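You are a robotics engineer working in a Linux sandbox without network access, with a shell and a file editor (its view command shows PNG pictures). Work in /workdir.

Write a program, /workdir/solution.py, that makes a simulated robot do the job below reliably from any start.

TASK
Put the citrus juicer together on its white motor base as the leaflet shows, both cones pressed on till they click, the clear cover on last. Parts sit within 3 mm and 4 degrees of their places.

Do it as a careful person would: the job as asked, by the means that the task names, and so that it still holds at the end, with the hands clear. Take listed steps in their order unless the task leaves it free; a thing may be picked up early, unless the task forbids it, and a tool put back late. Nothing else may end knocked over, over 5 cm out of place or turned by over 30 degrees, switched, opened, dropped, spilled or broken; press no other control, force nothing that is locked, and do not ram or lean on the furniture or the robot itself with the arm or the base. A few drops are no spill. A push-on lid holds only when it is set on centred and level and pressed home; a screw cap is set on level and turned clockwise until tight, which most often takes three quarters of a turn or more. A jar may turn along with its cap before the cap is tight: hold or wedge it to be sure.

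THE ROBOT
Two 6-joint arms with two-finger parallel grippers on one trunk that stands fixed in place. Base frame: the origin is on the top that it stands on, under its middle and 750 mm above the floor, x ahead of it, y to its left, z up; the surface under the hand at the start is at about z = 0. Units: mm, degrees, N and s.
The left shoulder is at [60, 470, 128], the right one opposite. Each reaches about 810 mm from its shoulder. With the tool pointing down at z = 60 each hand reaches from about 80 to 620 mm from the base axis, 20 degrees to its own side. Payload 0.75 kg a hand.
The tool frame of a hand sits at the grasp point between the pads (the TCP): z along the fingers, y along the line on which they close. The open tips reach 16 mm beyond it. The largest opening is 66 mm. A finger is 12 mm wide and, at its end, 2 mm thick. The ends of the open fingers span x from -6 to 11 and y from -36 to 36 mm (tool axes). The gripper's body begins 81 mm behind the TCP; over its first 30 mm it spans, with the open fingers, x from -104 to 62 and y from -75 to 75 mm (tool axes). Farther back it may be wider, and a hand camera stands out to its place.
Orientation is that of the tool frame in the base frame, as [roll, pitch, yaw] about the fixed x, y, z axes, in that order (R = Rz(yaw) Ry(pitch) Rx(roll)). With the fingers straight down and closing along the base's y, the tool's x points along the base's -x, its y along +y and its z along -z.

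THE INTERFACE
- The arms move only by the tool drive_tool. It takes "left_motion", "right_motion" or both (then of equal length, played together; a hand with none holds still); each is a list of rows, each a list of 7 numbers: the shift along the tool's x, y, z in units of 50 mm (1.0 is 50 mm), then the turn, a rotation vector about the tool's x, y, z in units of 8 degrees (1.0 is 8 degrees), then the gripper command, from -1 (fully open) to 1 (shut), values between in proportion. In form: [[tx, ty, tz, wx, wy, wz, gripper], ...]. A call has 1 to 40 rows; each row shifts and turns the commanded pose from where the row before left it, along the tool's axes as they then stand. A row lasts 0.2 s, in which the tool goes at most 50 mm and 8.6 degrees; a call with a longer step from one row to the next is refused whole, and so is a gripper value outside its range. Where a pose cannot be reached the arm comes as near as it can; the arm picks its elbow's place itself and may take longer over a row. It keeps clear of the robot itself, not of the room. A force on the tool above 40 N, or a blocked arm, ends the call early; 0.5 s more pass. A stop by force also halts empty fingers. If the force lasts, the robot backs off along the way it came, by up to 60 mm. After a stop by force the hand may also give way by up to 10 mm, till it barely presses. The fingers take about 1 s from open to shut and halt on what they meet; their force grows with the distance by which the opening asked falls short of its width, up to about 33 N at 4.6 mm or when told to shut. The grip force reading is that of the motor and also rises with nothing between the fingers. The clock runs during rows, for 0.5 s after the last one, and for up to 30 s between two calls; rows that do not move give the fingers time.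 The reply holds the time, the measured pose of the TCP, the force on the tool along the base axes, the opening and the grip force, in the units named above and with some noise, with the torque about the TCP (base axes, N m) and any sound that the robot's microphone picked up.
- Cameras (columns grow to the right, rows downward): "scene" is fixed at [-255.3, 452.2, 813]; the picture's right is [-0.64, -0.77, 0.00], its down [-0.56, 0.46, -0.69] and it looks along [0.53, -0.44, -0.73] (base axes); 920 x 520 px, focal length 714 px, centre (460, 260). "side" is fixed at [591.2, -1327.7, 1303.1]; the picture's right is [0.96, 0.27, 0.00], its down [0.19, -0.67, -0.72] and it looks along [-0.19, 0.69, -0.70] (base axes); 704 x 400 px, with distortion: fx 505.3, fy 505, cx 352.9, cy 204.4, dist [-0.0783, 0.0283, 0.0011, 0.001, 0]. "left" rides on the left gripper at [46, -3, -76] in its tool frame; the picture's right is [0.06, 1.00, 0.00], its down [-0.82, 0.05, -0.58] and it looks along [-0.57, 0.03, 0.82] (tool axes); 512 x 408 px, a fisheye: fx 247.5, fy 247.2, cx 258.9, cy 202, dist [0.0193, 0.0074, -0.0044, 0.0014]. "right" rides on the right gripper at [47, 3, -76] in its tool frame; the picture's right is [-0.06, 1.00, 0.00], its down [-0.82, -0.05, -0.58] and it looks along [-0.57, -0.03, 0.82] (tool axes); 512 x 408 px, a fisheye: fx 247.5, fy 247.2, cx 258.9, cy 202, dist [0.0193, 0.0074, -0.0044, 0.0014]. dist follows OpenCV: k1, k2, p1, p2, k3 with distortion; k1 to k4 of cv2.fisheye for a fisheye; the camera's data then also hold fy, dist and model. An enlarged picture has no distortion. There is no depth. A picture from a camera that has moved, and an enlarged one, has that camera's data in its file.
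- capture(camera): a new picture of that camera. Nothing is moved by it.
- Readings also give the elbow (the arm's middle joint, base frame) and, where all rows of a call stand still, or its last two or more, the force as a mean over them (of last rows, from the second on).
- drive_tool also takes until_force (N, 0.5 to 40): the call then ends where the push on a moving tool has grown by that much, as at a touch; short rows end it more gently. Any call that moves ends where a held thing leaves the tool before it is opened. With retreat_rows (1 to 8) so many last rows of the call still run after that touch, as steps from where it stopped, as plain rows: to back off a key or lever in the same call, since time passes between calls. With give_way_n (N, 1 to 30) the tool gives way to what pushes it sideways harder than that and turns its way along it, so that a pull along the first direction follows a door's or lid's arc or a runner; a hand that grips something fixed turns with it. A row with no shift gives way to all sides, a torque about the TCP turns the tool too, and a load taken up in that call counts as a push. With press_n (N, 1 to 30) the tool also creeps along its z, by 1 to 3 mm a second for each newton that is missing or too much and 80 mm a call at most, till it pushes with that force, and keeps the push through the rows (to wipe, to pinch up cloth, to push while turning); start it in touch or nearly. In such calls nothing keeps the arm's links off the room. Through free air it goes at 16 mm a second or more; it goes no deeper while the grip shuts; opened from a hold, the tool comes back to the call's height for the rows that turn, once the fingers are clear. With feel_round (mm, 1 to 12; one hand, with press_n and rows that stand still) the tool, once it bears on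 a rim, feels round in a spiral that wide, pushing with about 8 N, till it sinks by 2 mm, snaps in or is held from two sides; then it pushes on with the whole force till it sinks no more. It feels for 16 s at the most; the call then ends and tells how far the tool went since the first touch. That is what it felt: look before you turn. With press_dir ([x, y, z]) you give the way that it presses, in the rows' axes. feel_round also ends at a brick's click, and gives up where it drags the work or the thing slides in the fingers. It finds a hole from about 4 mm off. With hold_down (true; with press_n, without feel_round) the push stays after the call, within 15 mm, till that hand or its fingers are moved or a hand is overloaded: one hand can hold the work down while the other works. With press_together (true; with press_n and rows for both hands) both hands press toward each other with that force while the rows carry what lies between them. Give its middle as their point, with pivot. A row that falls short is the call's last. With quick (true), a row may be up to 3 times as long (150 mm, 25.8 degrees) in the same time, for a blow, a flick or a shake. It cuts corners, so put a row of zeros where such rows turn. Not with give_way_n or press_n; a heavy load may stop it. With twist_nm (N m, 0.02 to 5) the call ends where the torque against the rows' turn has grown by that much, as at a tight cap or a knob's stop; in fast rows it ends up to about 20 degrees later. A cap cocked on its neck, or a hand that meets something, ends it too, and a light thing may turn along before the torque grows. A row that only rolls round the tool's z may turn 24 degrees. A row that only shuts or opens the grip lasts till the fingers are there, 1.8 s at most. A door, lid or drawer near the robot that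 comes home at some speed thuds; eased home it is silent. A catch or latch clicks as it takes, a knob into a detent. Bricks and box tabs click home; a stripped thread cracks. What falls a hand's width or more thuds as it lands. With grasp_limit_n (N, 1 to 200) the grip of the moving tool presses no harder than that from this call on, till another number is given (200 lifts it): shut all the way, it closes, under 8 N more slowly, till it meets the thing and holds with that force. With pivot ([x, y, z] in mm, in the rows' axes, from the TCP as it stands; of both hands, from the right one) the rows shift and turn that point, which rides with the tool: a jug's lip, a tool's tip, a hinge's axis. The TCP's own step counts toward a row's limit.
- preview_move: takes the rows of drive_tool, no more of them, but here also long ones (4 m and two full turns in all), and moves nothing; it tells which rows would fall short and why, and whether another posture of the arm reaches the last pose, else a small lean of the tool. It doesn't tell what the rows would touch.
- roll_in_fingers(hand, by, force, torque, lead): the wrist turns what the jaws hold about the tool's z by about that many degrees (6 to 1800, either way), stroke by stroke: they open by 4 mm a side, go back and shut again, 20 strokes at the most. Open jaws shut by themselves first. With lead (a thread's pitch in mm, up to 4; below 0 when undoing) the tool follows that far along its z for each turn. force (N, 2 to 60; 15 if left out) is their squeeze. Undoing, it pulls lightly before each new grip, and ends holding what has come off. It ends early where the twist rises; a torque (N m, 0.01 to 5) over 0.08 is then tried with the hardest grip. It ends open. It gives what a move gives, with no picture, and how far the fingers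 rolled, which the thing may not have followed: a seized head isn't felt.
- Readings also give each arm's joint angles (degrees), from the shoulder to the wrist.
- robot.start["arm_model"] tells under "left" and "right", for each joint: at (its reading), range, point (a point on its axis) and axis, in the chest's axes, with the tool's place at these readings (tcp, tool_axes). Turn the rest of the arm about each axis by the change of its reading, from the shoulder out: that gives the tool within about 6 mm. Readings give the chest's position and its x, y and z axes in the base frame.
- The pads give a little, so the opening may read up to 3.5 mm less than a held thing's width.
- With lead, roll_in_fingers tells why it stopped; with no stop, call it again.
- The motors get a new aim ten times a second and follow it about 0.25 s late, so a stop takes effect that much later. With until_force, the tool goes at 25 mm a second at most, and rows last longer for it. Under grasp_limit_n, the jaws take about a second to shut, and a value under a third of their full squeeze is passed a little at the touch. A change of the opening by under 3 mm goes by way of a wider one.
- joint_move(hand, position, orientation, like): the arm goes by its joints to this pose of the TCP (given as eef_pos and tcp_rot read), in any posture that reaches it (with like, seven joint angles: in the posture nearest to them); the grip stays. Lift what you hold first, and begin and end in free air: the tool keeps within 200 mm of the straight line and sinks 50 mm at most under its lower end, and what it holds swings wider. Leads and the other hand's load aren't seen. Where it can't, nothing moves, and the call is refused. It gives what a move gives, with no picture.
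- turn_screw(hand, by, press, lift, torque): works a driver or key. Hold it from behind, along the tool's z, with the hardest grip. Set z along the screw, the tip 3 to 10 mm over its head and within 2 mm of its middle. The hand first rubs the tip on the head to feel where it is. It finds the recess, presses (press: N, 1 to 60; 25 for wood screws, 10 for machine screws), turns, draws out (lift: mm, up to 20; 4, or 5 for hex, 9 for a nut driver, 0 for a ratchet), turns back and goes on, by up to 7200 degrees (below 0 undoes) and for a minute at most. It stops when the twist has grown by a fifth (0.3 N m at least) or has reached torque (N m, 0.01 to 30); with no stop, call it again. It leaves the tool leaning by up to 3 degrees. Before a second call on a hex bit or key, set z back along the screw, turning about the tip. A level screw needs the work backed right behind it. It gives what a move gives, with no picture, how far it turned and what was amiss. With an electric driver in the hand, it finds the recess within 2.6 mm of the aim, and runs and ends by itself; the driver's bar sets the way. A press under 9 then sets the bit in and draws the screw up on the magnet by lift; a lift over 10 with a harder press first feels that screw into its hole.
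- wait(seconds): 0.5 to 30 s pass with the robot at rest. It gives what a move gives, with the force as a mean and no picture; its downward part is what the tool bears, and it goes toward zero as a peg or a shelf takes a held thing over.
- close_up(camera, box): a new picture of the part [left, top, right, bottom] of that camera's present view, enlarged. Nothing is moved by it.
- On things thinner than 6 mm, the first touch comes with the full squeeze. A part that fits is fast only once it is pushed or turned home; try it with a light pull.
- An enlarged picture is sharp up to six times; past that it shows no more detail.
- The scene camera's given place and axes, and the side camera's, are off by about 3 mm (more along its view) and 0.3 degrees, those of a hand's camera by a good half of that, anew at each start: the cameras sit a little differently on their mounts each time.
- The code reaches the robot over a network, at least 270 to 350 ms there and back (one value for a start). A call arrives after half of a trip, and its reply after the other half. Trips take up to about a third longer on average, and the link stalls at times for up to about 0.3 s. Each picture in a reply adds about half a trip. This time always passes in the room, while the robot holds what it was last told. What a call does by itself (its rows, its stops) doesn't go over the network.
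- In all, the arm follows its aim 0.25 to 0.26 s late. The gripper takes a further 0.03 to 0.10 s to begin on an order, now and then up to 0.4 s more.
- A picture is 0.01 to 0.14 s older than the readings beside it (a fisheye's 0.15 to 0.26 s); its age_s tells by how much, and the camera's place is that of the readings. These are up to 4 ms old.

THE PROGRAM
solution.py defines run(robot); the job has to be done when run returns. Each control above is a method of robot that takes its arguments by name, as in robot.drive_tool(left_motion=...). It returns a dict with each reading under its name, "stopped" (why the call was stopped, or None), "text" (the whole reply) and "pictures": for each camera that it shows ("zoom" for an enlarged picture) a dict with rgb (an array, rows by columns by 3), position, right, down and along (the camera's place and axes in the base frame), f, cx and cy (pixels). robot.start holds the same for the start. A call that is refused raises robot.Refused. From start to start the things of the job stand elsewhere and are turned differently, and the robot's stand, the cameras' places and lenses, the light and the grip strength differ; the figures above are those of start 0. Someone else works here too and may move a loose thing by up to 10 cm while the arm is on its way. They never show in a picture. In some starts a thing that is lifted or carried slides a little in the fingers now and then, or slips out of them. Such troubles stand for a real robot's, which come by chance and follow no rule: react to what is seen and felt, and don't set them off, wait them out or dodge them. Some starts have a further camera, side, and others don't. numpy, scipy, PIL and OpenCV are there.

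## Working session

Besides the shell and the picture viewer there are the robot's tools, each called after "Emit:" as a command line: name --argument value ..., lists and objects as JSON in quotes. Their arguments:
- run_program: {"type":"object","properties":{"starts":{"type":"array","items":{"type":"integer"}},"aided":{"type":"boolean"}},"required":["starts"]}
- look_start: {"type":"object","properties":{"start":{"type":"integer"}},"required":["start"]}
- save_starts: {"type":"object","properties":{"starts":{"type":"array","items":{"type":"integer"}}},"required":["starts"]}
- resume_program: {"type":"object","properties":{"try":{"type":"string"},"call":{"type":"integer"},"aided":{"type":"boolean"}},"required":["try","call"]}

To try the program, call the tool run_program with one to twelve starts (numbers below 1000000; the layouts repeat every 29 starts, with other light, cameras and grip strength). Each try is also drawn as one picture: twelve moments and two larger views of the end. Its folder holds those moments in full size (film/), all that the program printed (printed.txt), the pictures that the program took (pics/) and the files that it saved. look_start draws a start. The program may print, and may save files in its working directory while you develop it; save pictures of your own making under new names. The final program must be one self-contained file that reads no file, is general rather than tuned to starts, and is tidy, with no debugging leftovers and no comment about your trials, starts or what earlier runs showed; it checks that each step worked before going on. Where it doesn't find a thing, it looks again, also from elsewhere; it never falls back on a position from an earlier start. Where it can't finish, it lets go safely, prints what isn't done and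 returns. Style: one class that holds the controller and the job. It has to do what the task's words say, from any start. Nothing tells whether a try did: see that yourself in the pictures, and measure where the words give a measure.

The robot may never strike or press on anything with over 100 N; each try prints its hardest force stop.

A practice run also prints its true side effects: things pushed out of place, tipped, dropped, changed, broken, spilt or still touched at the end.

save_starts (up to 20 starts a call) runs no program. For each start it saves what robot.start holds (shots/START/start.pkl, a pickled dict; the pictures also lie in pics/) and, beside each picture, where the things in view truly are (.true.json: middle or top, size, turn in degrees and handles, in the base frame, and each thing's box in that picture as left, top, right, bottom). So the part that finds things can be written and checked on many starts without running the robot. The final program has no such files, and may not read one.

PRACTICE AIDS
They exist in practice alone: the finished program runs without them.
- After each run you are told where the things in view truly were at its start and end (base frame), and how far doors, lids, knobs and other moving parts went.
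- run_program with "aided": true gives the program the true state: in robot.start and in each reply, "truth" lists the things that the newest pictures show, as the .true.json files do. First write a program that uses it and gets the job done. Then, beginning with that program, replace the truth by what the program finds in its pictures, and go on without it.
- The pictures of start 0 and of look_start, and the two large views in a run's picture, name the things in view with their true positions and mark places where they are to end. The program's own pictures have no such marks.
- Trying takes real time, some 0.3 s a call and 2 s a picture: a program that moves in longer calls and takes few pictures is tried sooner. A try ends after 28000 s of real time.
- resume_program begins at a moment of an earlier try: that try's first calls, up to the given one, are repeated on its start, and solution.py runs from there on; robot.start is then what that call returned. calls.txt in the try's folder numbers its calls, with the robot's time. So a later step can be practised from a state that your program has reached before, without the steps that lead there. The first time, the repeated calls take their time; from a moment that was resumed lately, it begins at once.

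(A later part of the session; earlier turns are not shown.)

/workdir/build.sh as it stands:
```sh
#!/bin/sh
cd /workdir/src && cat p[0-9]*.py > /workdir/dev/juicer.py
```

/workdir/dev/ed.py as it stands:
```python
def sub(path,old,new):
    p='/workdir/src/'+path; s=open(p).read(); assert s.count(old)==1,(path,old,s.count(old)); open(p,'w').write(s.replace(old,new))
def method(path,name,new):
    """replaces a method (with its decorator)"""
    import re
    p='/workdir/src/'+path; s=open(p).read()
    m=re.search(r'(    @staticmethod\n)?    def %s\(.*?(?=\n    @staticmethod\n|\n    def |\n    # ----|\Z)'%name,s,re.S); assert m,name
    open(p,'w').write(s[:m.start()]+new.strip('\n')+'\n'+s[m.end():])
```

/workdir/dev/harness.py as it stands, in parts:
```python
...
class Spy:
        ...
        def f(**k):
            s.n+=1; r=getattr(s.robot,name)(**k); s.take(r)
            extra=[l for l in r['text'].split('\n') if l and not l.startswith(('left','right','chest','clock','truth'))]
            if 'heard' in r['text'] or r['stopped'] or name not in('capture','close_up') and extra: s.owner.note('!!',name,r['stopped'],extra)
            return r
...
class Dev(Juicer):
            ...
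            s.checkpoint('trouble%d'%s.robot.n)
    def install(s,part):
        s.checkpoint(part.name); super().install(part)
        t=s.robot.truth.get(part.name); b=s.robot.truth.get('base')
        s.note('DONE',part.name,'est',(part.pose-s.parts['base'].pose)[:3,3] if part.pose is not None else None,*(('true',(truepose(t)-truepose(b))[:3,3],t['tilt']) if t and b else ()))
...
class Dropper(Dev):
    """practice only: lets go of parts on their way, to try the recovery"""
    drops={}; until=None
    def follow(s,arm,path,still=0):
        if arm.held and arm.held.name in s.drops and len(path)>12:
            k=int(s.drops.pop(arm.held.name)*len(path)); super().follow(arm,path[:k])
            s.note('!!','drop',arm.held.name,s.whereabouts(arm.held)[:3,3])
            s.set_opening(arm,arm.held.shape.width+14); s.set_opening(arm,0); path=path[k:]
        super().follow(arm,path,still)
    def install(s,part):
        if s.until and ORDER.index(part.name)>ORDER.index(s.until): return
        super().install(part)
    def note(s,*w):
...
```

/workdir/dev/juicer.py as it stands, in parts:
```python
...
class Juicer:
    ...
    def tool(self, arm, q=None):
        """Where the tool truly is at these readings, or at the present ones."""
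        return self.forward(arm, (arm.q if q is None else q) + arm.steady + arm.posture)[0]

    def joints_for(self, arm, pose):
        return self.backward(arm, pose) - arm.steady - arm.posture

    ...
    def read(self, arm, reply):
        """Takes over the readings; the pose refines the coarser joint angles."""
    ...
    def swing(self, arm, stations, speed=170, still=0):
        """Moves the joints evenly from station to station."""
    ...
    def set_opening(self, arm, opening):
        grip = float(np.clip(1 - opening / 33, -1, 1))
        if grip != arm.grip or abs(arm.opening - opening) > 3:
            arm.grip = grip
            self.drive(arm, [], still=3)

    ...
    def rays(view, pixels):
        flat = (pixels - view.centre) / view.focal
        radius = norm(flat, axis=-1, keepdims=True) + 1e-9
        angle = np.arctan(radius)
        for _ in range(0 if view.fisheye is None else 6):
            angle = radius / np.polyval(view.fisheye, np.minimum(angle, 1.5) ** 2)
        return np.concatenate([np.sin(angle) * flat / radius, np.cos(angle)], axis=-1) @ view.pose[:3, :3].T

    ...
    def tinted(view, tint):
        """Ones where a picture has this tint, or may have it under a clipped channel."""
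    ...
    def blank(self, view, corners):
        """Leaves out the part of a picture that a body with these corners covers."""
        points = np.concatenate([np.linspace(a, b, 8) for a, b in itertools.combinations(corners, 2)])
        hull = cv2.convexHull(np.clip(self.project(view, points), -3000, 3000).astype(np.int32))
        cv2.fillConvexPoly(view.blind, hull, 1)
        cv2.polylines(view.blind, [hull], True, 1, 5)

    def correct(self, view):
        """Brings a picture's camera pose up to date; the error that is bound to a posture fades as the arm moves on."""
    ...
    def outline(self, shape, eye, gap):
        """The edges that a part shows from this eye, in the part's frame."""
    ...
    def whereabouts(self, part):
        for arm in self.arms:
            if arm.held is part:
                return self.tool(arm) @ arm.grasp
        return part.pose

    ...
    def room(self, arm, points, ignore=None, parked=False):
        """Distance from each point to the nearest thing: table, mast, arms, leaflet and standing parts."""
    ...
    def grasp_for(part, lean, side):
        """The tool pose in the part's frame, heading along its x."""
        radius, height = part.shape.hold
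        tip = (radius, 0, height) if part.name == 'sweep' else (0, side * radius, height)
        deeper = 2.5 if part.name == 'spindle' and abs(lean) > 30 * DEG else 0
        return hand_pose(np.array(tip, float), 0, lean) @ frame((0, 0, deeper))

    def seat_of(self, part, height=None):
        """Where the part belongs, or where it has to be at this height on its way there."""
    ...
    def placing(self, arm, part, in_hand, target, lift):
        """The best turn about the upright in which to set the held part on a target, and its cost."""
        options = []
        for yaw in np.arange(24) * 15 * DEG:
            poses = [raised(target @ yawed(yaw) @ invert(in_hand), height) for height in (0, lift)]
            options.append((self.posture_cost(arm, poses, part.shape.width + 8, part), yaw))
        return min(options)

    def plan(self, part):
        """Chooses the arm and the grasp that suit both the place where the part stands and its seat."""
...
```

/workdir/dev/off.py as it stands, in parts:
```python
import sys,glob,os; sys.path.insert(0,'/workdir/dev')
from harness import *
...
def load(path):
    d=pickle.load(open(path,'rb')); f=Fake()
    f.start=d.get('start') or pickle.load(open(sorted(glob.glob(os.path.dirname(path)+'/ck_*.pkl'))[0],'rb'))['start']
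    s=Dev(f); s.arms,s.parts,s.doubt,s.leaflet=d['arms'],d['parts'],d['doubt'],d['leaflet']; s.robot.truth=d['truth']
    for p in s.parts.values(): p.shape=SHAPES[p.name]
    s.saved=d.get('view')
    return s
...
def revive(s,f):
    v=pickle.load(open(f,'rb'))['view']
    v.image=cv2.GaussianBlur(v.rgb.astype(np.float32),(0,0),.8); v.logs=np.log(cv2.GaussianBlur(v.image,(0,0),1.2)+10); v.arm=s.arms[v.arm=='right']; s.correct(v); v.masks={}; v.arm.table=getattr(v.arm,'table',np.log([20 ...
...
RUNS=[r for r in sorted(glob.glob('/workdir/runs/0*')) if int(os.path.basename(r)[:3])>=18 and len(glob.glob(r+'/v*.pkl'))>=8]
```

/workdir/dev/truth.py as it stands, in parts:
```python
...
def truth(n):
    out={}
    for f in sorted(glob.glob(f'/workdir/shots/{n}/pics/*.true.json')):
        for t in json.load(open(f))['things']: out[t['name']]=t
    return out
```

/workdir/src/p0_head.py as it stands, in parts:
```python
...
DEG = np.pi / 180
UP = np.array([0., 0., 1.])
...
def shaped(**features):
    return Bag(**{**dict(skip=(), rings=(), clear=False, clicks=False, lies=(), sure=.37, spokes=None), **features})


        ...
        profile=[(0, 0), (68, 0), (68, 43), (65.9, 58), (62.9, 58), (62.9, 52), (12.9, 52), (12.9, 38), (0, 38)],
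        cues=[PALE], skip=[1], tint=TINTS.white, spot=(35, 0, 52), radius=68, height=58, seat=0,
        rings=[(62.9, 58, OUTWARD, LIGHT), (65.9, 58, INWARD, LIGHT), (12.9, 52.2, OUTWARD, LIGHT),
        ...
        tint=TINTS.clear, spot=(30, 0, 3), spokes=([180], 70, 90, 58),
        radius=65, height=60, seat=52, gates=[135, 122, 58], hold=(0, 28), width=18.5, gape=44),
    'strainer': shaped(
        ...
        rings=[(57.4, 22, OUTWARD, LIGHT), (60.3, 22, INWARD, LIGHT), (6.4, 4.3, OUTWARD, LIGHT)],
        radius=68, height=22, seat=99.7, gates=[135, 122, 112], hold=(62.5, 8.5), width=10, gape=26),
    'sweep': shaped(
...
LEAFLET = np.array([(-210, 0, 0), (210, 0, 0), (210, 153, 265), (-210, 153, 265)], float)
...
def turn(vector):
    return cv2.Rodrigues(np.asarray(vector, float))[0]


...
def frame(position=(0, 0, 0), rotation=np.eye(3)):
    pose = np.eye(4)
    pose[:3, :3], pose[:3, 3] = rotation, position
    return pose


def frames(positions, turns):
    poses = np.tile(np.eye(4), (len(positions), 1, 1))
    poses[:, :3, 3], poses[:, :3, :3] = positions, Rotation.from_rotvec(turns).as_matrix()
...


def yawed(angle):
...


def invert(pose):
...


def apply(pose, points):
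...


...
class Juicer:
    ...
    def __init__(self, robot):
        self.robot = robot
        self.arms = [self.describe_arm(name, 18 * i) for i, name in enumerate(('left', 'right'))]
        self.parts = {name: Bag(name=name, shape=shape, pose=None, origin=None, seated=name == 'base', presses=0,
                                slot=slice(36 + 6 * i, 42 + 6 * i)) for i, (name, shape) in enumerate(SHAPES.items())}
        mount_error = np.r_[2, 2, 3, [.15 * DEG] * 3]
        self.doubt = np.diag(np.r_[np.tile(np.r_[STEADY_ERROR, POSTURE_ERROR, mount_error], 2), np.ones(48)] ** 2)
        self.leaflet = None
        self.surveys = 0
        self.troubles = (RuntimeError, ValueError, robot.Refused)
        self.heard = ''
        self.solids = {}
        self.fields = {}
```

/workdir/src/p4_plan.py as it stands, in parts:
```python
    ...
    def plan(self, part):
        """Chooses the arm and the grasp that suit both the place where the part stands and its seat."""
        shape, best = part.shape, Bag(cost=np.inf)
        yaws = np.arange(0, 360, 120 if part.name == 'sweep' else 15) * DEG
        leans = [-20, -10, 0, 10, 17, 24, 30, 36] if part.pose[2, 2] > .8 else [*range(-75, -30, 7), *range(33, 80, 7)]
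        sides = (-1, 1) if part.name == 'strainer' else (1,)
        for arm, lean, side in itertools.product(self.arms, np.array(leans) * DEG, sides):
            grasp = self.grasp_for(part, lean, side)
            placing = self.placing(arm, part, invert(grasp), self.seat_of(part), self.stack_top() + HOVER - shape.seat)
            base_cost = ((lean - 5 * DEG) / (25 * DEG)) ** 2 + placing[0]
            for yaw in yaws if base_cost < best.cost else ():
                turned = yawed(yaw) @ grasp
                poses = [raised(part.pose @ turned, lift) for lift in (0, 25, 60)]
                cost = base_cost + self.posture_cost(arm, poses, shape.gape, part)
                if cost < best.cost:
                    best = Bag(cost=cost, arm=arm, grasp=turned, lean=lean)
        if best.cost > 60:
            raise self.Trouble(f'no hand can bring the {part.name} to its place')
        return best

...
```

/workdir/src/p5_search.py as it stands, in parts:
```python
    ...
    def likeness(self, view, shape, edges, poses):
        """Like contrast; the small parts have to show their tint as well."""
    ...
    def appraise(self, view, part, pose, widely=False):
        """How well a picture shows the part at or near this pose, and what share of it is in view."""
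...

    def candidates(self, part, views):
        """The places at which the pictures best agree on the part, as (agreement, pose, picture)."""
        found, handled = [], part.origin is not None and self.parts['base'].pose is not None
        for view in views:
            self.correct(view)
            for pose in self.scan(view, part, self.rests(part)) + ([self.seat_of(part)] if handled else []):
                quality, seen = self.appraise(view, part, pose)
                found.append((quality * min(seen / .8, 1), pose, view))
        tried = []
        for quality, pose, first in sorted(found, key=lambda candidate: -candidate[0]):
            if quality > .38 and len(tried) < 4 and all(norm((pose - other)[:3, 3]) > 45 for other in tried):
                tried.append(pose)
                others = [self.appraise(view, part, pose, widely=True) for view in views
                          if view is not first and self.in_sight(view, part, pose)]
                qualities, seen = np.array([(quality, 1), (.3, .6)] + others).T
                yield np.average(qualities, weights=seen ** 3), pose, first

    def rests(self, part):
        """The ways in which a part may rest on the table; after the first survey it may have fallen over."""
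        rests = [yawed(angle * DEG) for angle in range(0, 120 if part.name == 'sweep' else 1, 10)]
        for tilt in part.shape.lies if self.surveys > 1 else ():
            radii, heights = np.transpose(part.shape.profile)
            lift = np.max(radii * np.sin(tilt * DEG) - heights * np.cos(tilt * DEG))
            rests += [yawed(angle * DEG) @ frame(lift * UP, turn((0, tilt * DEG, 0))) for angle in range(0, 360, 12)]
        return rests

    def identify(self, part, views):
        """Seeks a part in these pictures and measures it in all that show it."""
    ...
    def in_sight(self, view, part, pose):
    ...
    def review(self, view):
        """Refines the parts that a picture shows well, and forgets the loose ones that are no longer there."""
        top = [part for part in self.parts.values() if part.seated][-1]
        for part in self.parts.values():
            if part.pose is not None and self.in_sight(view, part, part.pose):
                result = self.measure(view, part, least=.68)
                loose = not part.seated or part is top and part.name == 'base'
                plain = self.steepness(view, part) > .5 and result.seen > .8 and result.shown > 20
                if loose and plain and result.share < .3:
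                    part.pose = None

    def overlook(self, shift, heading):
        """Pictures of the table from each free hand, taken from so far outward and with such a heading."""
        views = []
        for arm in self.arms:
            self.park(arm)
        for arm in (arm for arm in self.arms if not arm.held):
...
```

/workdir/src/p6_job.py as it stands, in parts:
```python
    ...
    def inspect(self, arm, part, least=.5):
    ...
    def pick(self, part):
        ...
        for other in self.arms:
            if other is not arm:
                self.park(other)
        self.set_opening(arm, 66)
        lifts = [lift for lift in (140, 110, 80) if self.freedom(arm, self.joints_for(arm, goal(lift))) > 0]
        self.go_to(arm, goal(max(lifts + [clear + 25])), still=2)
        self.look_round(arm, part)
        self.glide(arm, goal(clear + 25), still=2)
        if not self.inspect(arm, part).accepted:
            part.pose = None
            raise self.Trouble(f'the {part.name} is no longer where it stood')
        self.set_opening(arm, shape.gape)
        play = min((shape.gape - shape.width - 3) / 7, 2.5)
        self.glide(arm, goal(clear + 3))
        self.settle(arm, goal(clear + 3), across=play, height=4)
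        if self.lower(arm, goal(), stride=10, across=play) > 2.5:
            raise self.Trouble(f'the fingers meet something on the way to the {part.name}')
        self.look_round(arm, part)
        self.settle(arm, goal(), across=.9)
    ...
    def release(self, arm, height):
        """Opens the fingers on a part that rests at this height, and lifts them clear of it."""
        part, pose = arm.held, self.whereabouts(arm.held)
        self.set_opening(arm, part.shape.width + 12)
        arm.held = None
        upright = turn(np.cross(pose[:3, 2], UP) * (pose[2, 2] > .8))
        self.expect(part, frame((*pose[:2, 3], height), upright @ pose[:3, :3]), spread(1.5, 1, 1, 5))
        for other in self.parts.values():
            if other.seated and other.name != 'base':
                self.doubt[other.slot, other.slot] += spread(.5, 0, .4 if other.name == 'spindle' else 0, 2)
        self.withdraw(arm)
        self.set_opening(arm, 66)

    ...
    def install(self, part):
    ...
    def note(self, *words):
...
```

```bash
cd /workdir && for f in runs/019_start43/log.txt runs/020_start48/log.txt; do echo == $f; grep -v "nudge\|measure" $f | grep -B4 -A8 "held thing left" | cut -c1-250 | head -40; done; grep -h "gauge" runs/019*/log.txt runs/020*/log.txt runs/026*/log.txt | awk '{print}' | python3 -c "
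import sys,re,numpy as np
for l in sys.stdin:
    m=re.search(r'change\(tool\) \[([^\]]*)\]',l); v=np.array(m.group(1).split(),float)
    if np.abs(v[:3]).max()>3 or np.abs(v[3:]).max()>5: print(l.strip()[:200])
"
```

```text
== runs/019_start43/log.txt
== runs/020_start48/log.txt
[113 226s]   gauge strainer True share 0.96 n 283 change(tool) [-1.  -2.5  5.6  4.7  0.3  0.8] opening 10.4 err [3.6 0.5 8.7] tilt 5.1/5
[129 236s]   gauge strainer True share 0.94 n 289 change(tool) [ 5.1 -1.5  3.4  0.9  3.1 -3.4] opening 9.0 err [1.5 1.5 3.8] tilt 3.0/3
[215 387s]   gauge small cone True share 0.88 n 100 change(tool) [-0.2  0.2 -0.5  2.2 -6.2 -0. ] opening 37.6 err [2.4 1.5 0.4] tilt 6.6/0
[168 374s]   gauge spindle True share 0.80 n 52 change(tool) [-4.  -1.8 -0.1  0.7 -2.8 -0.1] opening 8.4 err [-1.7 -2.4  1.1] tilt 2.1/1
[263 534s]   gauge strainer True share 0.96 n 291 change(tool) [ 3.3  0.   2.1 -1.6  0.1  2.6] opening 9.4 err [-2.  -0.9  3.1] tilt 1.9/2
[116 234s]   gauge strainer True share 0.97 n 292 change(tool) [-1.2 -2.4  5.1  4.7  0.1  0.9] opening 8.7 err [-4.9  1.   7.4] tilt 4.7/5
[122 239s]   gauge strainer True share 0.90 n 273 change(tool) [ 2.   1.7  4.5 -3.4 -0.4  1.6] opening 10.3 err [-3.1 -2.3  4.2] tilt 3.2/4
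[138 280s]   gauge strainer True share 0.95 n 277 change(tool) [ 4.  -2.9  4.3  3.3  0.3 -2.9] opening 9.1 err [ 0.8 -2.   5.3] tilt 3.4/4
[293 587s]   gauge strainer True share 0.64 n 179 change(tool) [ 3.1 -2.1  5.5  3.7  0.6 -2.3] opening 9.3 err [-3.1 -0.3  5.9] tilt 3.6/4
[127 258s]   gauge strainer True share 0.95 n 281 change(tool) [-3.9 -2.6  3.2  2.8 -0.   2.9] opening 8.7 err [2.1 0.6 4.2] tilt 2.9/3
[231 443s]   gauge small cone True share 0.91 n 92 change(tool) [ 0.1 -0.  -1.   0.  -7.4 -0.2] opening 38.5 err [0.5 1.7 2.6] tilt 7.3/2
[123 239s]   gauge strainer True share 0.96 n 283 change(tool) [-1.7 -2.4  5.1  4.4  0.2  1.3] opening 8.8 err [ 2.9 -1.4  6.6] tilt 4.4/4
[115 237s]   gauge strainer True share 0.94 n 294 change(tool) [-1.6 -2.6  5.   4.3 -0.   1.2] opening 9.0 err [ 2.5 -3.6  5.3] tilt 4.1/4
[132 259s]   gauge strainer True share 0.95 n 278 change(tool) [ 4.3 -2.1  3.6  2.6  0.3 -3.2] opening 9.3 err [ 1.2 -2.1  4.3] tilt 2.7/3
[305 572s]   gauge cover True share 0.97 n 115 change(tool) [ 0.5  2.2  6.8 -1.7 -0.5  0.3] opening 22.5 err [ 3.  -0.9  3.3] tilt 1.9/2
[126 229s]   gauge strainer True share 0.92 n 264 change(tool) [-6.5  0.7  3.6 -3.  -0.1 -5.1] opening 9.2 err [-2.4  0.1  5.8] tilt 3.9/4
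[129 242s]   gauge strainer True share 0.85 n 245 change(tool) [ 1.5 -0.8  0.4  2.2  5.1  0.5] opening 8.6 err [-0.9 -0.2  9.9] tilt 5.3/6
```

```bash
cd /workdir && for f in runs/019_start43 runs/020_start48; do echo == $f; cat $f/printed.txt | cut -c1-250 | head -20; grep -v "nudge\|measure" $f/log.txt | grep -B4 -A8 "thud" | cut -c1-250 | head -40; done; grep -l "held thing left" runs/*/printed.txt
```

```text
== runs/019_start43
[153 302s] !! drive_tool stopped in row 13 (left hand): the held thing left the tool; the commanded pose is now the measured one ['stopped in row 13 (left hand): the held thing left the tool; the commanded pose is now the measured one']
[154 303s] TROUBLE the left arm was stopped (stopped in row 13 (left hand): the held thing left the tool; the commanded pose is now the measured one)
[234 457s] !! drive_tool None ['heard: snap']
[276 531s] !! drive_tool None ['heard: snap']
== runs/020_start48
[230 443s] !! drive_tool None ['heard: snap']
[276 528s] !! drive_tool stopped in row 7 (left hand): the held thing left the tool; the commanded pose is now the measured one ['stopped in row 7 (left hand): the held thing left the tool; the commanded pose is now the measured one']
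[277 529s] TROUBLE the left arm was stopped (stopped in row 7 (left hand): the held thing left the tool; the commanded pose is now the measured one)
[337 659s] TROUBLE the large cone is not to be found
[393 779s] TROUBLE the large cone is not to be found
[449 900s] TROUBLE the large cone is not to be found
[505 1020s] TROUBLE the large cone is not to be found
[561 1132s] TROUBLE the large cone is not to be found
Not in place: large cone, cover; the large cone is not to be found.
runs/019_start43/printed.txt
runs/020_start48/printed.txt
```

```bash
cd /workdir && for f in runs/019_start43 runs/020_start48; do echo == $f; grep -v "measure" $f/log.txt | grep -B7 -A8 "held thing left" | cut -c1-220 | head -30; done; grep -n "identify large" runs/020_start48/log.txt | tail -3; python3 - <<'E'
import pickle
d=pickle.load(open('/workdir/runs/020_start48/ck_trouble337.pkl','rb')) if False else None
E
tail -12 runs/020_start48/log.txt | cut -c1-200
```

```text
== runs/019_start43
== runs/020_start48
524:[533 1075s] identify large cone None
534:[547 1107s] identify large cone None
541:[561 1132s] identify large cone None
[547 1107s]   r measure small cone share 0.10 n 4 seen 1.0 surp 0.2 NO shift [ 0.1  0.   0.  -0.   0.  -0. ] err [1.4 1.6 0.4] tilt 0.1/0
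[547 1107s]   r measure cover share 0.99 n 73 seen 1.0 surp 0.4 OK shift [-0.7  0.2 -0.4  0.1 -0.  -0.1] err [ 4.1  1.3 -0.1] tilt 0.0/0
[547 1107s] identify large cone None
[561 1132s]   r measure base share 0.75 n 56 seen 1.0 surp 0.3 OK shift [-0.1 -0.3 -0.2  0.   0.  -0. ] err [ 1.7  2.9 -0.1] tilt 0.0/0
[561 1132s]   r measure jug share 0.14 n 2 seen 1.0 surp 0.1 NO shift [ 0.1  0.   0.  -0.   0.  -0. ] err [2.8 4.  0.3] tilt 0.0/0
[561 1132s]   r measure strainer share 0.82 n 56 seen 0.5 surp 0.3 OK shift [-0.2  0.1  0.1 -0.  -0.   0. ] err [1.8 2.8 0.2] tilt 0.2/0
[561 1132s]   r measure sweep share 0.42 n 11 seen 1.0 surp 0.2 NO shift [ 0.1  0.   0.   0.   0.1 -0.1] err [ 2.2  2.7 -0.2] tilt 0.0/0
[561 1132s]   r measure cover share 1.00 n 83 seen 1.0 surp 0.6 OK shift [ 0.4 -0.1 -0.1  0.   0.   0.2] err [ 4.2  1.3 -0.2] tilt 0.0/0
[561 1132s]   r measure cover share 1.00 n 87 seen 1.0 surp 1.0 OK shift [-0.6  0.3 -0.5 -0.  -0.   0.3] err [ 4.2  1.3 -0.2] tilt 0.0/0
[561 1132s] identify large cone None
[561 1132s] TROUBLE the large cone is not to be found
[561 1132s] checkpoint trouble561
```

```bash
cd /workdir && for f in runs/019_start43 runs/020_start48; do echo == $f; grep -v "measure" $f/log.txt | grep -B6 -A6 "TROUBLE" | cut -c1-200 | head -24; done
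```

```text
== runs/019_start43
== runs/020_start48
[275 525s]   press 14 [-0.1  2.1 -1.3] False
[277 529s] checkpoint trouble277
[295 567s] identify large cone None
[309 596s] identify large cone None
[323 631s] identify large cone None
[337 659s] identify large cone None
[337 659s] TROUBLE the large cone is not to be found
[337 659s] checkpoint trouble337
[351 688s] identify large cone None
[365 718s] identify large cone None
[379 752s] identify large cone None
[393 779s] identify large cone None
[393 779s] TROUBLE the large cone is not to be found
[393 779s] checkpoint trouble393
[407 808s] identify large cone None
[421 838s] identify large cone None
[435 872s] identify large cone None
[449 900s] identify large cone None
[449 900s] TROUBLE the large cone is not to be found
[449 900s] checkpoint trouble449
[463 929s] identify large cone None
[477 960s] identify large cone None
[491 994s] identify large cone None
[505 1020s] identify large cone None
```

View /workdir/runs/020_start48/film.png

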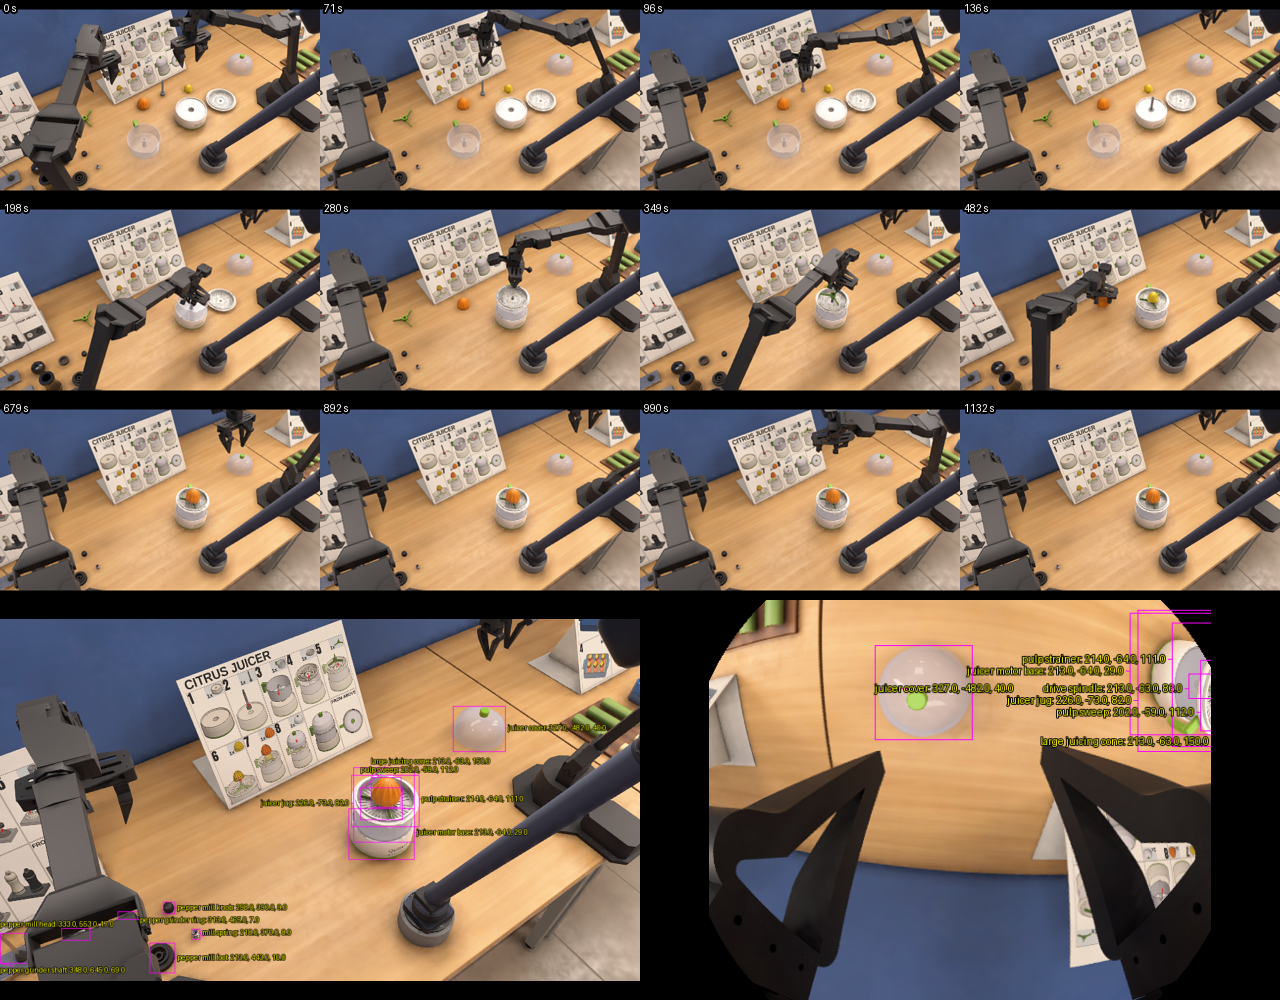

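```bash
cd /workdir && mkdir -p bak/src_ctx5 && cp src/*.py bak/src_ctx5/
cat > /tmp/e1.py <<'E'
import sys; sys.path.insert(0,'/workdir/dev')
from ed import *
sub('p0_head.py',"lies=(), sure=.37, spokes=None)","lies=(), sure=.37, spokes=None, floor=None)")
sub('p0_head.py',"radius=68, height=58, seat=0,","radius=68, height=58, floor=52, seat=0,")
sub('p0_head.py',"radius=65, height=60, seat=52,","radius=65, height=60, floor=3, seat=52,")
sub('p0_head.py',"radius=68, height=22, seat=99.7,","radius=68, height=22, floor=4.2, seat=99.7,")
sub('p0_head.py',"""pose=None, origin=None, seated=name == 'base', presses=0,
                                slot=""","""pose=None, origin=None, lost=None, mistaken=[], presses=0,
                                seated=name == 'base', slot=""")
method('p5_search.py','vacant','''
    def floor_under(self, points, part):
        """The height of what the part would rest on at each point; NaN where it is out of range or has no room."""
        near = (np.abs(points[:, 0] - 300) < 380) & (np.abs(points[:, 1]) < 680) & (norm(points[:, :2], axis=1) > 55)
        heights = np.where(near, 0, np.nan)
        for other in self.parts.values():
            if other is not part and other.pose is not None and other.name != 'sweep':
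                inside = norm((points - other.pose[:3, 3])[:, :2], axis=1) < other.shape.radius
                may_catch = other.shape.floor and part.lost is not None and part.shape.radius < 60
                heights[inside] = other.pose[2, 3] + other.shape.floor if may_catch else np.nan
        return heights
''')
method('p5_search.py','scan','''
    def scan(self, view, part):
        """Tries the part's outline wherever its tint shows, on the table and on the parts that may have caught it."""
        shape, eye = part.shape, view.pose[:3, 3]
        stride = 3 if shape.radius > 60 else 2
        rows, columns = np.nonzero((self.tinted(view, shape.tint) > view.blind)[::stride, ::stride])
        sight = self.rays(view, stride * np.c_[columns, rows] + .5)
        sight = sight[sight[:, 2] < -.4]
        floors = [other.pose[2, 3] + other.shape.floor for other in self.parts.values()
                  if other.shape.floor and other.pose is not None]
        merits, poses = [np.zeros(0)], [np.zeros((0, 4, 4))]
        for floor, rest in itertools.product([0] + floors, self.rests(part)):
            spot = apply(rest, shape.spot) + floor * UP
            rest = frame((-spot[0], -spot[1], floor)) @ rest
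            away = sight * (spot[2] - eye[2]) / sight[:, 2:] * (1, 1, 0)
            away = away[self.floor_under(eye + away, part) == floor]
            bands = norm(away, axis=1) // 60
            for band in np.unique(bands):
                offsets = away[bands == band]
                seen_from = apply(invert(rest), (-norm(offsets, axis=1).mean(), 0, eye[2]))
                edges = self.outline(shape, seen_from, max(shape.radius, shape.height) / 5)
                bearings = np.arctan2(offsets[:, 1:2], offsets[:, :1])
                poses.append(frames(eye * (1, 1, 0) + offsets, bearings * UP) @ rest)
                merits.append(self.likeness(view, shape, edges, poses[-1]))
        poses, best = np.concatenate(poses), []
        merits = np.concatenate(merits) - self.unlikeliness(part, poses[:, :3, 3])
        while len(best) < 3 and len(merits) and merits.max() > .12:
            best.append(poses[merits.argmax()])
            merits[norm(poses[:, :3, 3] - best[-1][:3, 3], axis=1) < 25] = 0
        return best

    @staticmethod
    def unlikeliness(part, places):
        """What speaks against places: that they are far from where the part was lost, or have misled before."""
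        far = 0 if part.lost is None else np.maximum(norm((places - part.lost)[..., :2], axis=-1) - 130, 0) / 1500
        return far + sum(.08 * (norm(places - place, axis=-1) < 30) for place in part.mistaken)
''')
method('p5_search.py','candidates','''
    def candidates(self, part, views):
        """The places at which the pictures best agree on the part, as (agreement, pose, picture)."""
        found, handled = [], part.origin is not None and self.parts['base'].pose is not None
        for view in views:
            self.correct(view)
            for pose in self.scan(view, part) + ([self.seat_of(part)] if handled else []):
                quality, seen = self.appraise(view, part, pose)
                found.append((quality * min(seen / .8, 1), self.unlikeliness(part, pose[:3, 3]), pose, view))
        tried = []
        for quality, against, pose, first in sorted(found, key=lambda candidate: candidate[1] - candidate[0]):
            if quality > .38 and len(tried) < 4 and all(norm((pose - other)[:3, 3]) > 45 for other in tried):
                tried.append(pose)
                others = [self.appraise(view, part, pose, widely=True) for view in views
                          if view is not first and self.in_sight(view, part, pose)]
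                qualities, seen = np.array([(quality, 1), (.3, .6)] + others).T
                yield np.average(qualities, weights=seen ** 3) - against, pose, first
''')
method('p5_search.py','rests','''
    def rests(self, part):
        """The poses in which a part may rest on a floor; after the first survey it may have fallen over."""
        rests = [yawed(angle * DEG) for angle in range(0, 120 if part.name == 'sweep' else 1, 10)]
        for tilt in part.shape.lies if self.surveys > 1 else ():
            radii, heights = np.transpose(part.shape.profile)
            lift = np.max(radii * np.sin(tilt * DEG) - heights * np.cos(tilt * DEG))
            rests += [yawed(angle * DEG) @ frame(lift * UP, turn((0, tilt * DEG, 0))) for angle in range(0, 360, 12)]
        return rests
''')
sub('p6_job.py',"""                arm.held = None
                self.set_opening(arm, 30)""","""                arm.held.lost, arm.held = self.tool(arm)[:3, 3], None
                self.set_opening(arm, 30)""")
E
python3 /tmp/e1.py && ./build.sh && cat > dev/t_lost.py <<'E'
import sys; sys.path.insert(0,'/workdir/dev')
from off import *
run,name,first=sys.argv[1],sys.argv[2],int(sys.argv[3]); lost=np.array(eval(sys.argv[4]),float) if len(sys.argv)>4 else None
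fs=[f for f in sorted(glob.glob(run+'/v*.pkl')) if int(f[-7:-4])>=first][:6]
s=load(fs[-1]); s.verbose=0; s.overlay=lambda *a:None; s.surveys=2
for p in s.parts.values():
    p.mistaken=getattr(p,'mistaken',[]); p.lost=getattr(p,'lost',None)
part=s.parts[name]; part.pose=None
if lost is not None: part.lost=lost
vs=[revive(s,f) for f in fs]
for v in vs: s.review(v); s.blank(v,apply(s.leaflet,LEAFLET))
print({k:s.robot.truth[name][k] for k in('centre','tilt','yaw')},part.lost)
t=time.time()
for a,p,v in s.candidates(part,vs): print('%.2f'%a,p[:3,3],'centre',apply(p,UP*part.shape.height/2),'axis',p[:3,2].round(2),v.n,'against %.2f'%s.unlikeliness(part,p[:3,3]))
print(time.time()-t)
s.verbose=1; s.identify(part,vs)
if part.pose is not None:
    print(apply(part.pose,UP*part.shape.height/2))
    try: s.plan(part)
    except Exception as e: print(e)
E
python3 dev/t_lost.py runs/027_start52 spindle 44 "(226,-68,150)"; python3 dev/t_lost.py runs/027_start53 spindle 50 "(288,-5,150)"; python3 dev/t_lost.py runs/027_start53 spindle 221 "(288,-5,150)"
```

```text
{'centre': [167.0, -42.0, 60.0], 'tilt': 95, 'yaw': 57.0} [226. -68. 150.]
0.62 [213.6 -67.9  64.4] centre [170.3 -46.5  60.2] axis [-0.9  0.4 -0.1] 52 against 0.00
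0.43 [ 183.5 -264.9    4.2] centre [ 183.5 -264.9   52.7] axis [0. 0. 1.] 52 against 0.05
0.40 [546.5 196.8  12.4] centre [594.7 199.4   8.1] axis [ 1.   0.1 -0.1] 46 against 0.19
0.38 [169.3 -40.8  38. ] centre [169.3 -40.8  86.5] axis [0. 0. 1.] 52 against 0.00
43.87276315689087
[0 0s]   r measure spindle share 0.87 n 55 seen 1.0 surp 0.6 OK shift [-1.1  5.8  0.1 -0.9 -1.7  0.8] err [ 45.6 -20.4  24.3] tilt 96.5/95
[0 0s]   l measure spindle share 0.61 n 27 seen 1.0 surp 0.4 NO shift [-0.3  0.1 -0.6 -0.2 -0.4 -0.4] err [ 45.6 -20.4  24.3] tilt 96.5/95
[0 0s] identify spindle (array([212.6, -62.4,  64.3]), 'err [ 45.6 -20.4  24.3] tilt 96.5/95')
[169.1 -41.6  58.9]
no hand can bring the spindle to its place
{'centre': [290.0, -4.0, 100.0], 'tilt': 0, 'yaw': 120.0} [288.  -5. 150.]
0.71 [288.8  -6.3  52. ] centre [288.8  -6.3 100.5] axis [0. 0. 1.] 52 against 0.00
0.22 [313.8 115.4  12.4] centre [303.5  68.2   8.1] axis [-0.2 -1.  -0.1] 60 against 0.00
0.31 [ 302.6 -187.2   16.5] centre [ 268.3 -221.2   12.3] axis [-0.7 -0.7 -0.1] 50 against 0.04
0.30 [247.4 -46.4  64.4] centre [237.9 -93.8  60.1] axis [-0.2 -1.  -0.1] 50 against 0.00
50.118797063827515
[0 0s]   l measure spindle share 0.98 n 56 seen 1.0 surp 0.8 OK shift [-1.3  0.2 -0.4 -3.  -0.5 -0. ] err [-2.5 -1.5 -0.2] tilt 2.6/0
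[0 0s]   r measure spindle share 0.96 n 47 seen 1.0 surp 1.2 OK shift [ 0.5 -0.1 -1.3  1.6  0.7  0.3] err [-2.3 -2.1 -1.2] tilt 1.7/0
[0 0s] identify spindle (array([287.7,  -6.1,  50.8]), 'err [-2.3 -2.1 -1.2] tilt 1.7/0')
[287.7  -4.7  99.3]
[0 0s] plan spindle left lean 10 cost 0.0 q [63.6 27.1 71.4  1.5 69.6  1.1] 1.3s
{'centre': [290.0, -4.0, 100.0], 'tilt': 0, 'yaw': 120.0} [288.  -5. 150.]
0.73 [288.   -5.5  52.1] centre [288.   -5.5 100.6] axis [0. 0. 1.] 221 against 0.00
0.35 [296.9  49.3  52.1] centre [296.9  49.3 100.6] axis [0. 0. 1.] 228 against 0.00
0.24 [476.3 516.1  12.4] centre [475.8 564.4   8.1] axis [-0.   1.  -0.1] 223 against 0.28
35.67820930480957
[0 0s]   l measure spindle share 0.98 n 56 seen 1.0 surp 0.7 OK shift [ 0.9 -0.3 -0.5 -2.4 -0.6 -0. ] err [-1.2 -1.4 -0.1] tilt 2.2/0
[0 0s]   r measure spindle share 0.98 n 49 seen 1.0 surp 1.0 OK shift [ 0.6 -0.3 -1.1  1.2  0.6  0.4] err [-0.8 -2.1 -1. ] tilt 1.4/0
[0 0s] identify spindle (array([289.2,  -6.1,  51. ]), 'err [-0.8 -2.1 -1. ] tilt 1.4/0')
[289.   -4.9  99.5]
[0 0s] plan spindle left lean 10 cost 0.0 q [63.6 27.2 71.1  1.5 70.   0.8] 0.8s
```

```bash
cd /workdir && cat > dev/t_lie.py <<'E'
import sys; sys.path.insert(0,'/workdir/dev')
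from off import *
import os
rng=np.random.default_rng(1)
def mk(run):
    s=load(run+'/ck_jug.pkl'); s.note=lambda *a:None
    for p in s.parts.values(): p.mistaken=[]; p.lost=None; p.origin=getattr(p,'origin',None)
    s.parts['spindle'].seated=False
    return s
runs=[r for r in RUNS if os.path.exists(r+'/ck_jug.pkl')]
runs=list({int(r.split('start')[1])%29:r for r in runs}.values())
print(len(runs))
for run in runs[:int(sys.argv[1])]:
    s=mk(run); part=s.parts['spindle']; s.surveys=2; rests=s.rests(part)[1:]
    out=[]
    for arm in s.arms:
        out.append(' '.join('%3.0f'%min(s.placing(arm,part,invert(s.grasp_for(part,l*DEG,1)),s.seat_of(part),38)[0],999) for l in (-61,-47,-33,33,40,47,54,61,68,75)))
    print(run[-11:],s.parts['base'].pose[:2,3],' | '.join(out))
    res=[]
    for k in range(6):
        while True:
            xy=s.parts['base'].pose[:2,3]+rng.uniform(-150,150,2)+(60,0); pose=frame((*xy,0))@rests[rng.integers(len(rests))]
            part.pose=None
            pts=apply(pose,[(0,0,z) for z in range(0,100,10)])
            if (s.room(s.arms[0],pts+(0,0,12),parked=True)>12).all(): break
        part.pose=pose
        try: p=s.plan(part); res.append('%s%.0f/%.0f'%(p.arm.name[0],p.lean/DEG,p.cost))
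        except RuntimeError: res.append('FAIL(%.0f)'%np.degrees(np.arctan2(pose[1,2],pose[0,2])))
    print('    ',res)
E
OMP_NUM_THREADS=1 timeout 550 python3 dev/t_lie.py 10
```

```text
14
019_start43 [187.7  -0.9]   1   1   0   0   1   1   2   2   2   2 |   1   1   0   0   1   1   1   2   2   2
     ['FAIL(48)', 'FAIL(144)', 'r-47/7', 'l-75/34', 'r-47/8', 'l75/16']
019_start44 [261.  -65.7]   2   1   1   0   0   1   1   2   2   2 |   1   1   0   0   1   1   1   2   2   2
     ['r61/8', 'l-47/8', 'r-75/14', 'FAIL(60)', 'FAIL(156)', 'r68/11']
020_start40 [258.7   3.4]   1   1   1   0   1   1   1   2   2   2 |   1   1   1   0   1   1   1   2   2   2
     ['r75/34', 'FAIL(132)', 'r-68/12', 'FAIL(-48)', 'FAIL(-48)', 'l54/9']
020_start41 [200.6 -57.3]   2   1   1   0   0   1   1   2   2   2 |   1   0   0   0   1   1   1   2   2   2
     ['FAIL(120)', 'r-75/13', 'r-47/9', 'l61/9', 'FAIL(-24)', 'r61/9']
020_start45 [258.1 -39.1]   1   1   1   0   0   1   1   2   2   2 |   1   1   0   0   1   1   1   2   2   2
     ['r-75/14', 'r68/10', 'FAIL(72)', 'l75/12', 'l75/34', 'r-75/15']
026_start46 [244.9 -47.2]   2   1   1   0   0   1   1   2   2   2 |   1   1   0   0   1   1   1   2   2   2
     ['r-75/14', 'r68/14', 'l61/9', 'l68/12', 'r75/11', 'l-75/37']
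020_start47 [239.5  -2.2]   1   1   1   0   1   1   1   2   2   2 |   1   1   1   0   1   1   1   1   2   2
     ['FAIL(-132)', 'r-40/48', 'FAIL(24)', 'FAIL(24)', 'l-75/15', 'FAIL(180)']
024_start48 [214.2 -61.4]   1   1   1   0   0   1   2   2   2   2 |   1   1   0   0   1   1   2   2   2   2
     ['r-75/57', 'l-61/10', 'l-47/8', 'l-68/12', 'r-68/11', 'r-75/37']
020_start49 [227.3 -56.9]   2   1   1   0   0   1   1   2   2   2 |   1   1   0   0   1   1   2   2   2   2
     ['FAIL(-168)', 'l68/35', 'r-47/7', 'FAIL(-144)', 'r75/13', 'l61/8']
020_start50 [237.8 -56.2]   2   1   1   0   0   1   1   2   2   2 |   1   1   0   0   1   1   1   2   2   2
     ['r-61/10', 'r-68/11', 'r68/11', 'l-75/38', 'FAIL(-156)', 'r-68/12']
```

```bash
cd /workdir && cat > dev/t_lie2.py <<'E'
import sys; sys.path.insert(0,'/workdir/dev')
from off import *
s=load('runs/020_start49/ck_jug.pkl'); s.note=lambda *a:None
for p in s.parts.values():
    p.mistaken=[]; p.lost=None
    if p.name!='base': p.pose=None
s.parts['base'].pose=frame((200,-200,0))
part=s.parts['spindle']; part.seated=False; s.surveys=2; rests=s.rests(part)[1:]
for xy in((250,100),(380,0)):
  for r in rests[::3]:
    part.pose=frame((*xy,0))@r
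    try: p=s.plan(part); print(xy,'%4.0f'%np.degrees(np.arctan2(r[1,2],r[0,2])),p.arm.name,'%.0f %.1f'%(p.lean/DEG,p.cost),s.joints_for(p.arm,part.pose@p.grasp)/DEG)
    except RuntimeError: print(xy,'%4.0f'%np.degrees(np.arctan2(r[1,2],r[0,2])),'FAIL')
print(s.arms[0].limits/DEG)
E
OMP_NUM_THREADS=1 timeout 550 python3 dev/t_lie2.py
```

```text
(250, 100)    0 left -54 8.7 [  43.8   47.5   65.9   26.5   98.7 -141.2]
(250, 100)   36 left 61 7.1 [ 37.9  27.9 100.5  34.9  67.8  54. ]
(250, 100)   72 left 61 7.6 [ 38.5  12.  127.8  52.5  41.4  67.6]
(250, 100)  108 left 68 12.4 [ 57.3   1.6 139.3  26.3  15.4 139.3]
(250, 100)  144 left 61 8.5 [ 81.3   5.2 138.4 -66.1  26.3 -78.3]
(250, 100)  180 left 61 8.8 [ 89.3  19.6 115.1 -44.3  54.7 -63. ]
(250, 100) -144 right -61 8.7 [ 83.6  32.9  89.4 -37.8  41.4  75.1]
(250, 100) -108 left 68 8.7 [ 75.3  46.7  62.5 -15.1  94.8 -32.2]
(250, 100)  -72 right -47 6.8 [  54.    33.2   96.8   71.1   40.3 -105.8]
(250, 100)  -36 right -47 6.8 [  49.7   57.7   48.5   50.5   82.5 -104.7]
(380, 0)    0 FAIL
(380, 0)   36 FAIL
(380, 0)   72 FAIL
(380, 0)  108 left 61 8.9 [ 48.5  23.1 109.   38.3  21.5 121.8]
(380, 0)  144 left 61 8.5 [  64.9   23.8  107.8  -42.4   24.3 -117.5]
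(380, 0)  180 right -47 6.4 [ 77.   38.6  86.2 -55.8  59.8 110.9]
(380, 0) -144 right -61 8.5 [ 63.6  23.5 106.4 -37.7  25.2  60.9]
(380, 0) -108 right -61 8.9 [ 47.9  22.8 107.5  38.6  22.5 -54.5]
(380, 0)  -72 right 75 33.6 [ 42.3  35.9  79.5  23.5  58.4 104.4]
(380, 0)  -36 FAIL
[[-175. -104.    2. -175. -105. -175.]
 [ 175.   70.  178.  175.  126.  175.]]
```

```bash
cd /workdir && cat > /tmp/e2.py <<'E'
import sys; sys.path.insert(0,'/workdir/dev')
from ed import *
sub('p5_search.py',"sum(.08 * (norm(places - place, axis=-1) < 30) for","sum(.05 * (norm(places - place, axis=-1) < 20) for")
sub('p5_search.py',"""                if loose and plain and result.share < .3:
                    part.pose = None
""","""                if loose and plain and result.share < .3:
                    self.forget(part)

    @staticmethod
    def forget(part):
        part.mistaken.append(part.pose[:3, 3])
        part.pose = None
""")
sub('p4_plan.py',"""        if best.cost > 60:
""","""        if best.cost > 60:
            self.forget(part)
""")
sub('p4_plan.py',"[*range(-75, -30, 7), *range(33, 80, 7)]","[*range(-82, -30, 7), *range(33, 90, 7)]")
sub('p6_job.py',"""        if not self.inspect(arm, part).accepted:
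            part.pose = None
""","""        if not self.inspect(arm, part).accepted:
            self.forget(part)
""")
E
python3 /tmp/e2.py && ./build.sh && python3 - <<'E'
s=open('/workdir/dev/harness.py').read()
a=s.index("    def follow(s,arm,path,still=0):"); b=s.index("    def install(s,part):\n        if s.until")
s=s[:a]+'''    def follow(s,arm,path,still=0):
        if arm.held and arm.held.name in s.drops and len(path)>12:
            share,tilt=s.drops.pop(arm.held.name); k=int(share*len(path)); super().follow(arm,path[:k])
            if tilt:
                t=s.tool(arm); s.swing(arm,[s.joints_for(arm,frame(t[:3,3],t[:3,:3]@turn((0,-tilt*DEG,0))))])
            s.note('!!','drop',arm.held.name,s.whereabouts(arm.held)[:3,3])
            s.set_opening(arm,arm.held.shape.width+14); s.set_opening(arm,0); raise RuntimeError('dropped')
        super().follow(arm,path,still)
'''+s[b:]
open('/workdir/dev/harness.py','w').write(s)
E
cat > solution.py <<'E'
import sys,os; sys.path.insert(0,'/workdir/dev')
from harness import *
def run(robot):
    s=Dropper(robot); s.verbose=2
    k=int(os.getcwd().split('start')[-1].split('/')[0])
    s.drops,s.until=[({'spindle':(.1,30)},'spindle'),({'spindle':(.35,25)},'spindle'),({'spindle':(.2,-25)},'spindle'),({'spindle':(.7,0)},'spindle')][k%4]
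    print(s.drops); s.run()
E
```

```text
(no output)
```

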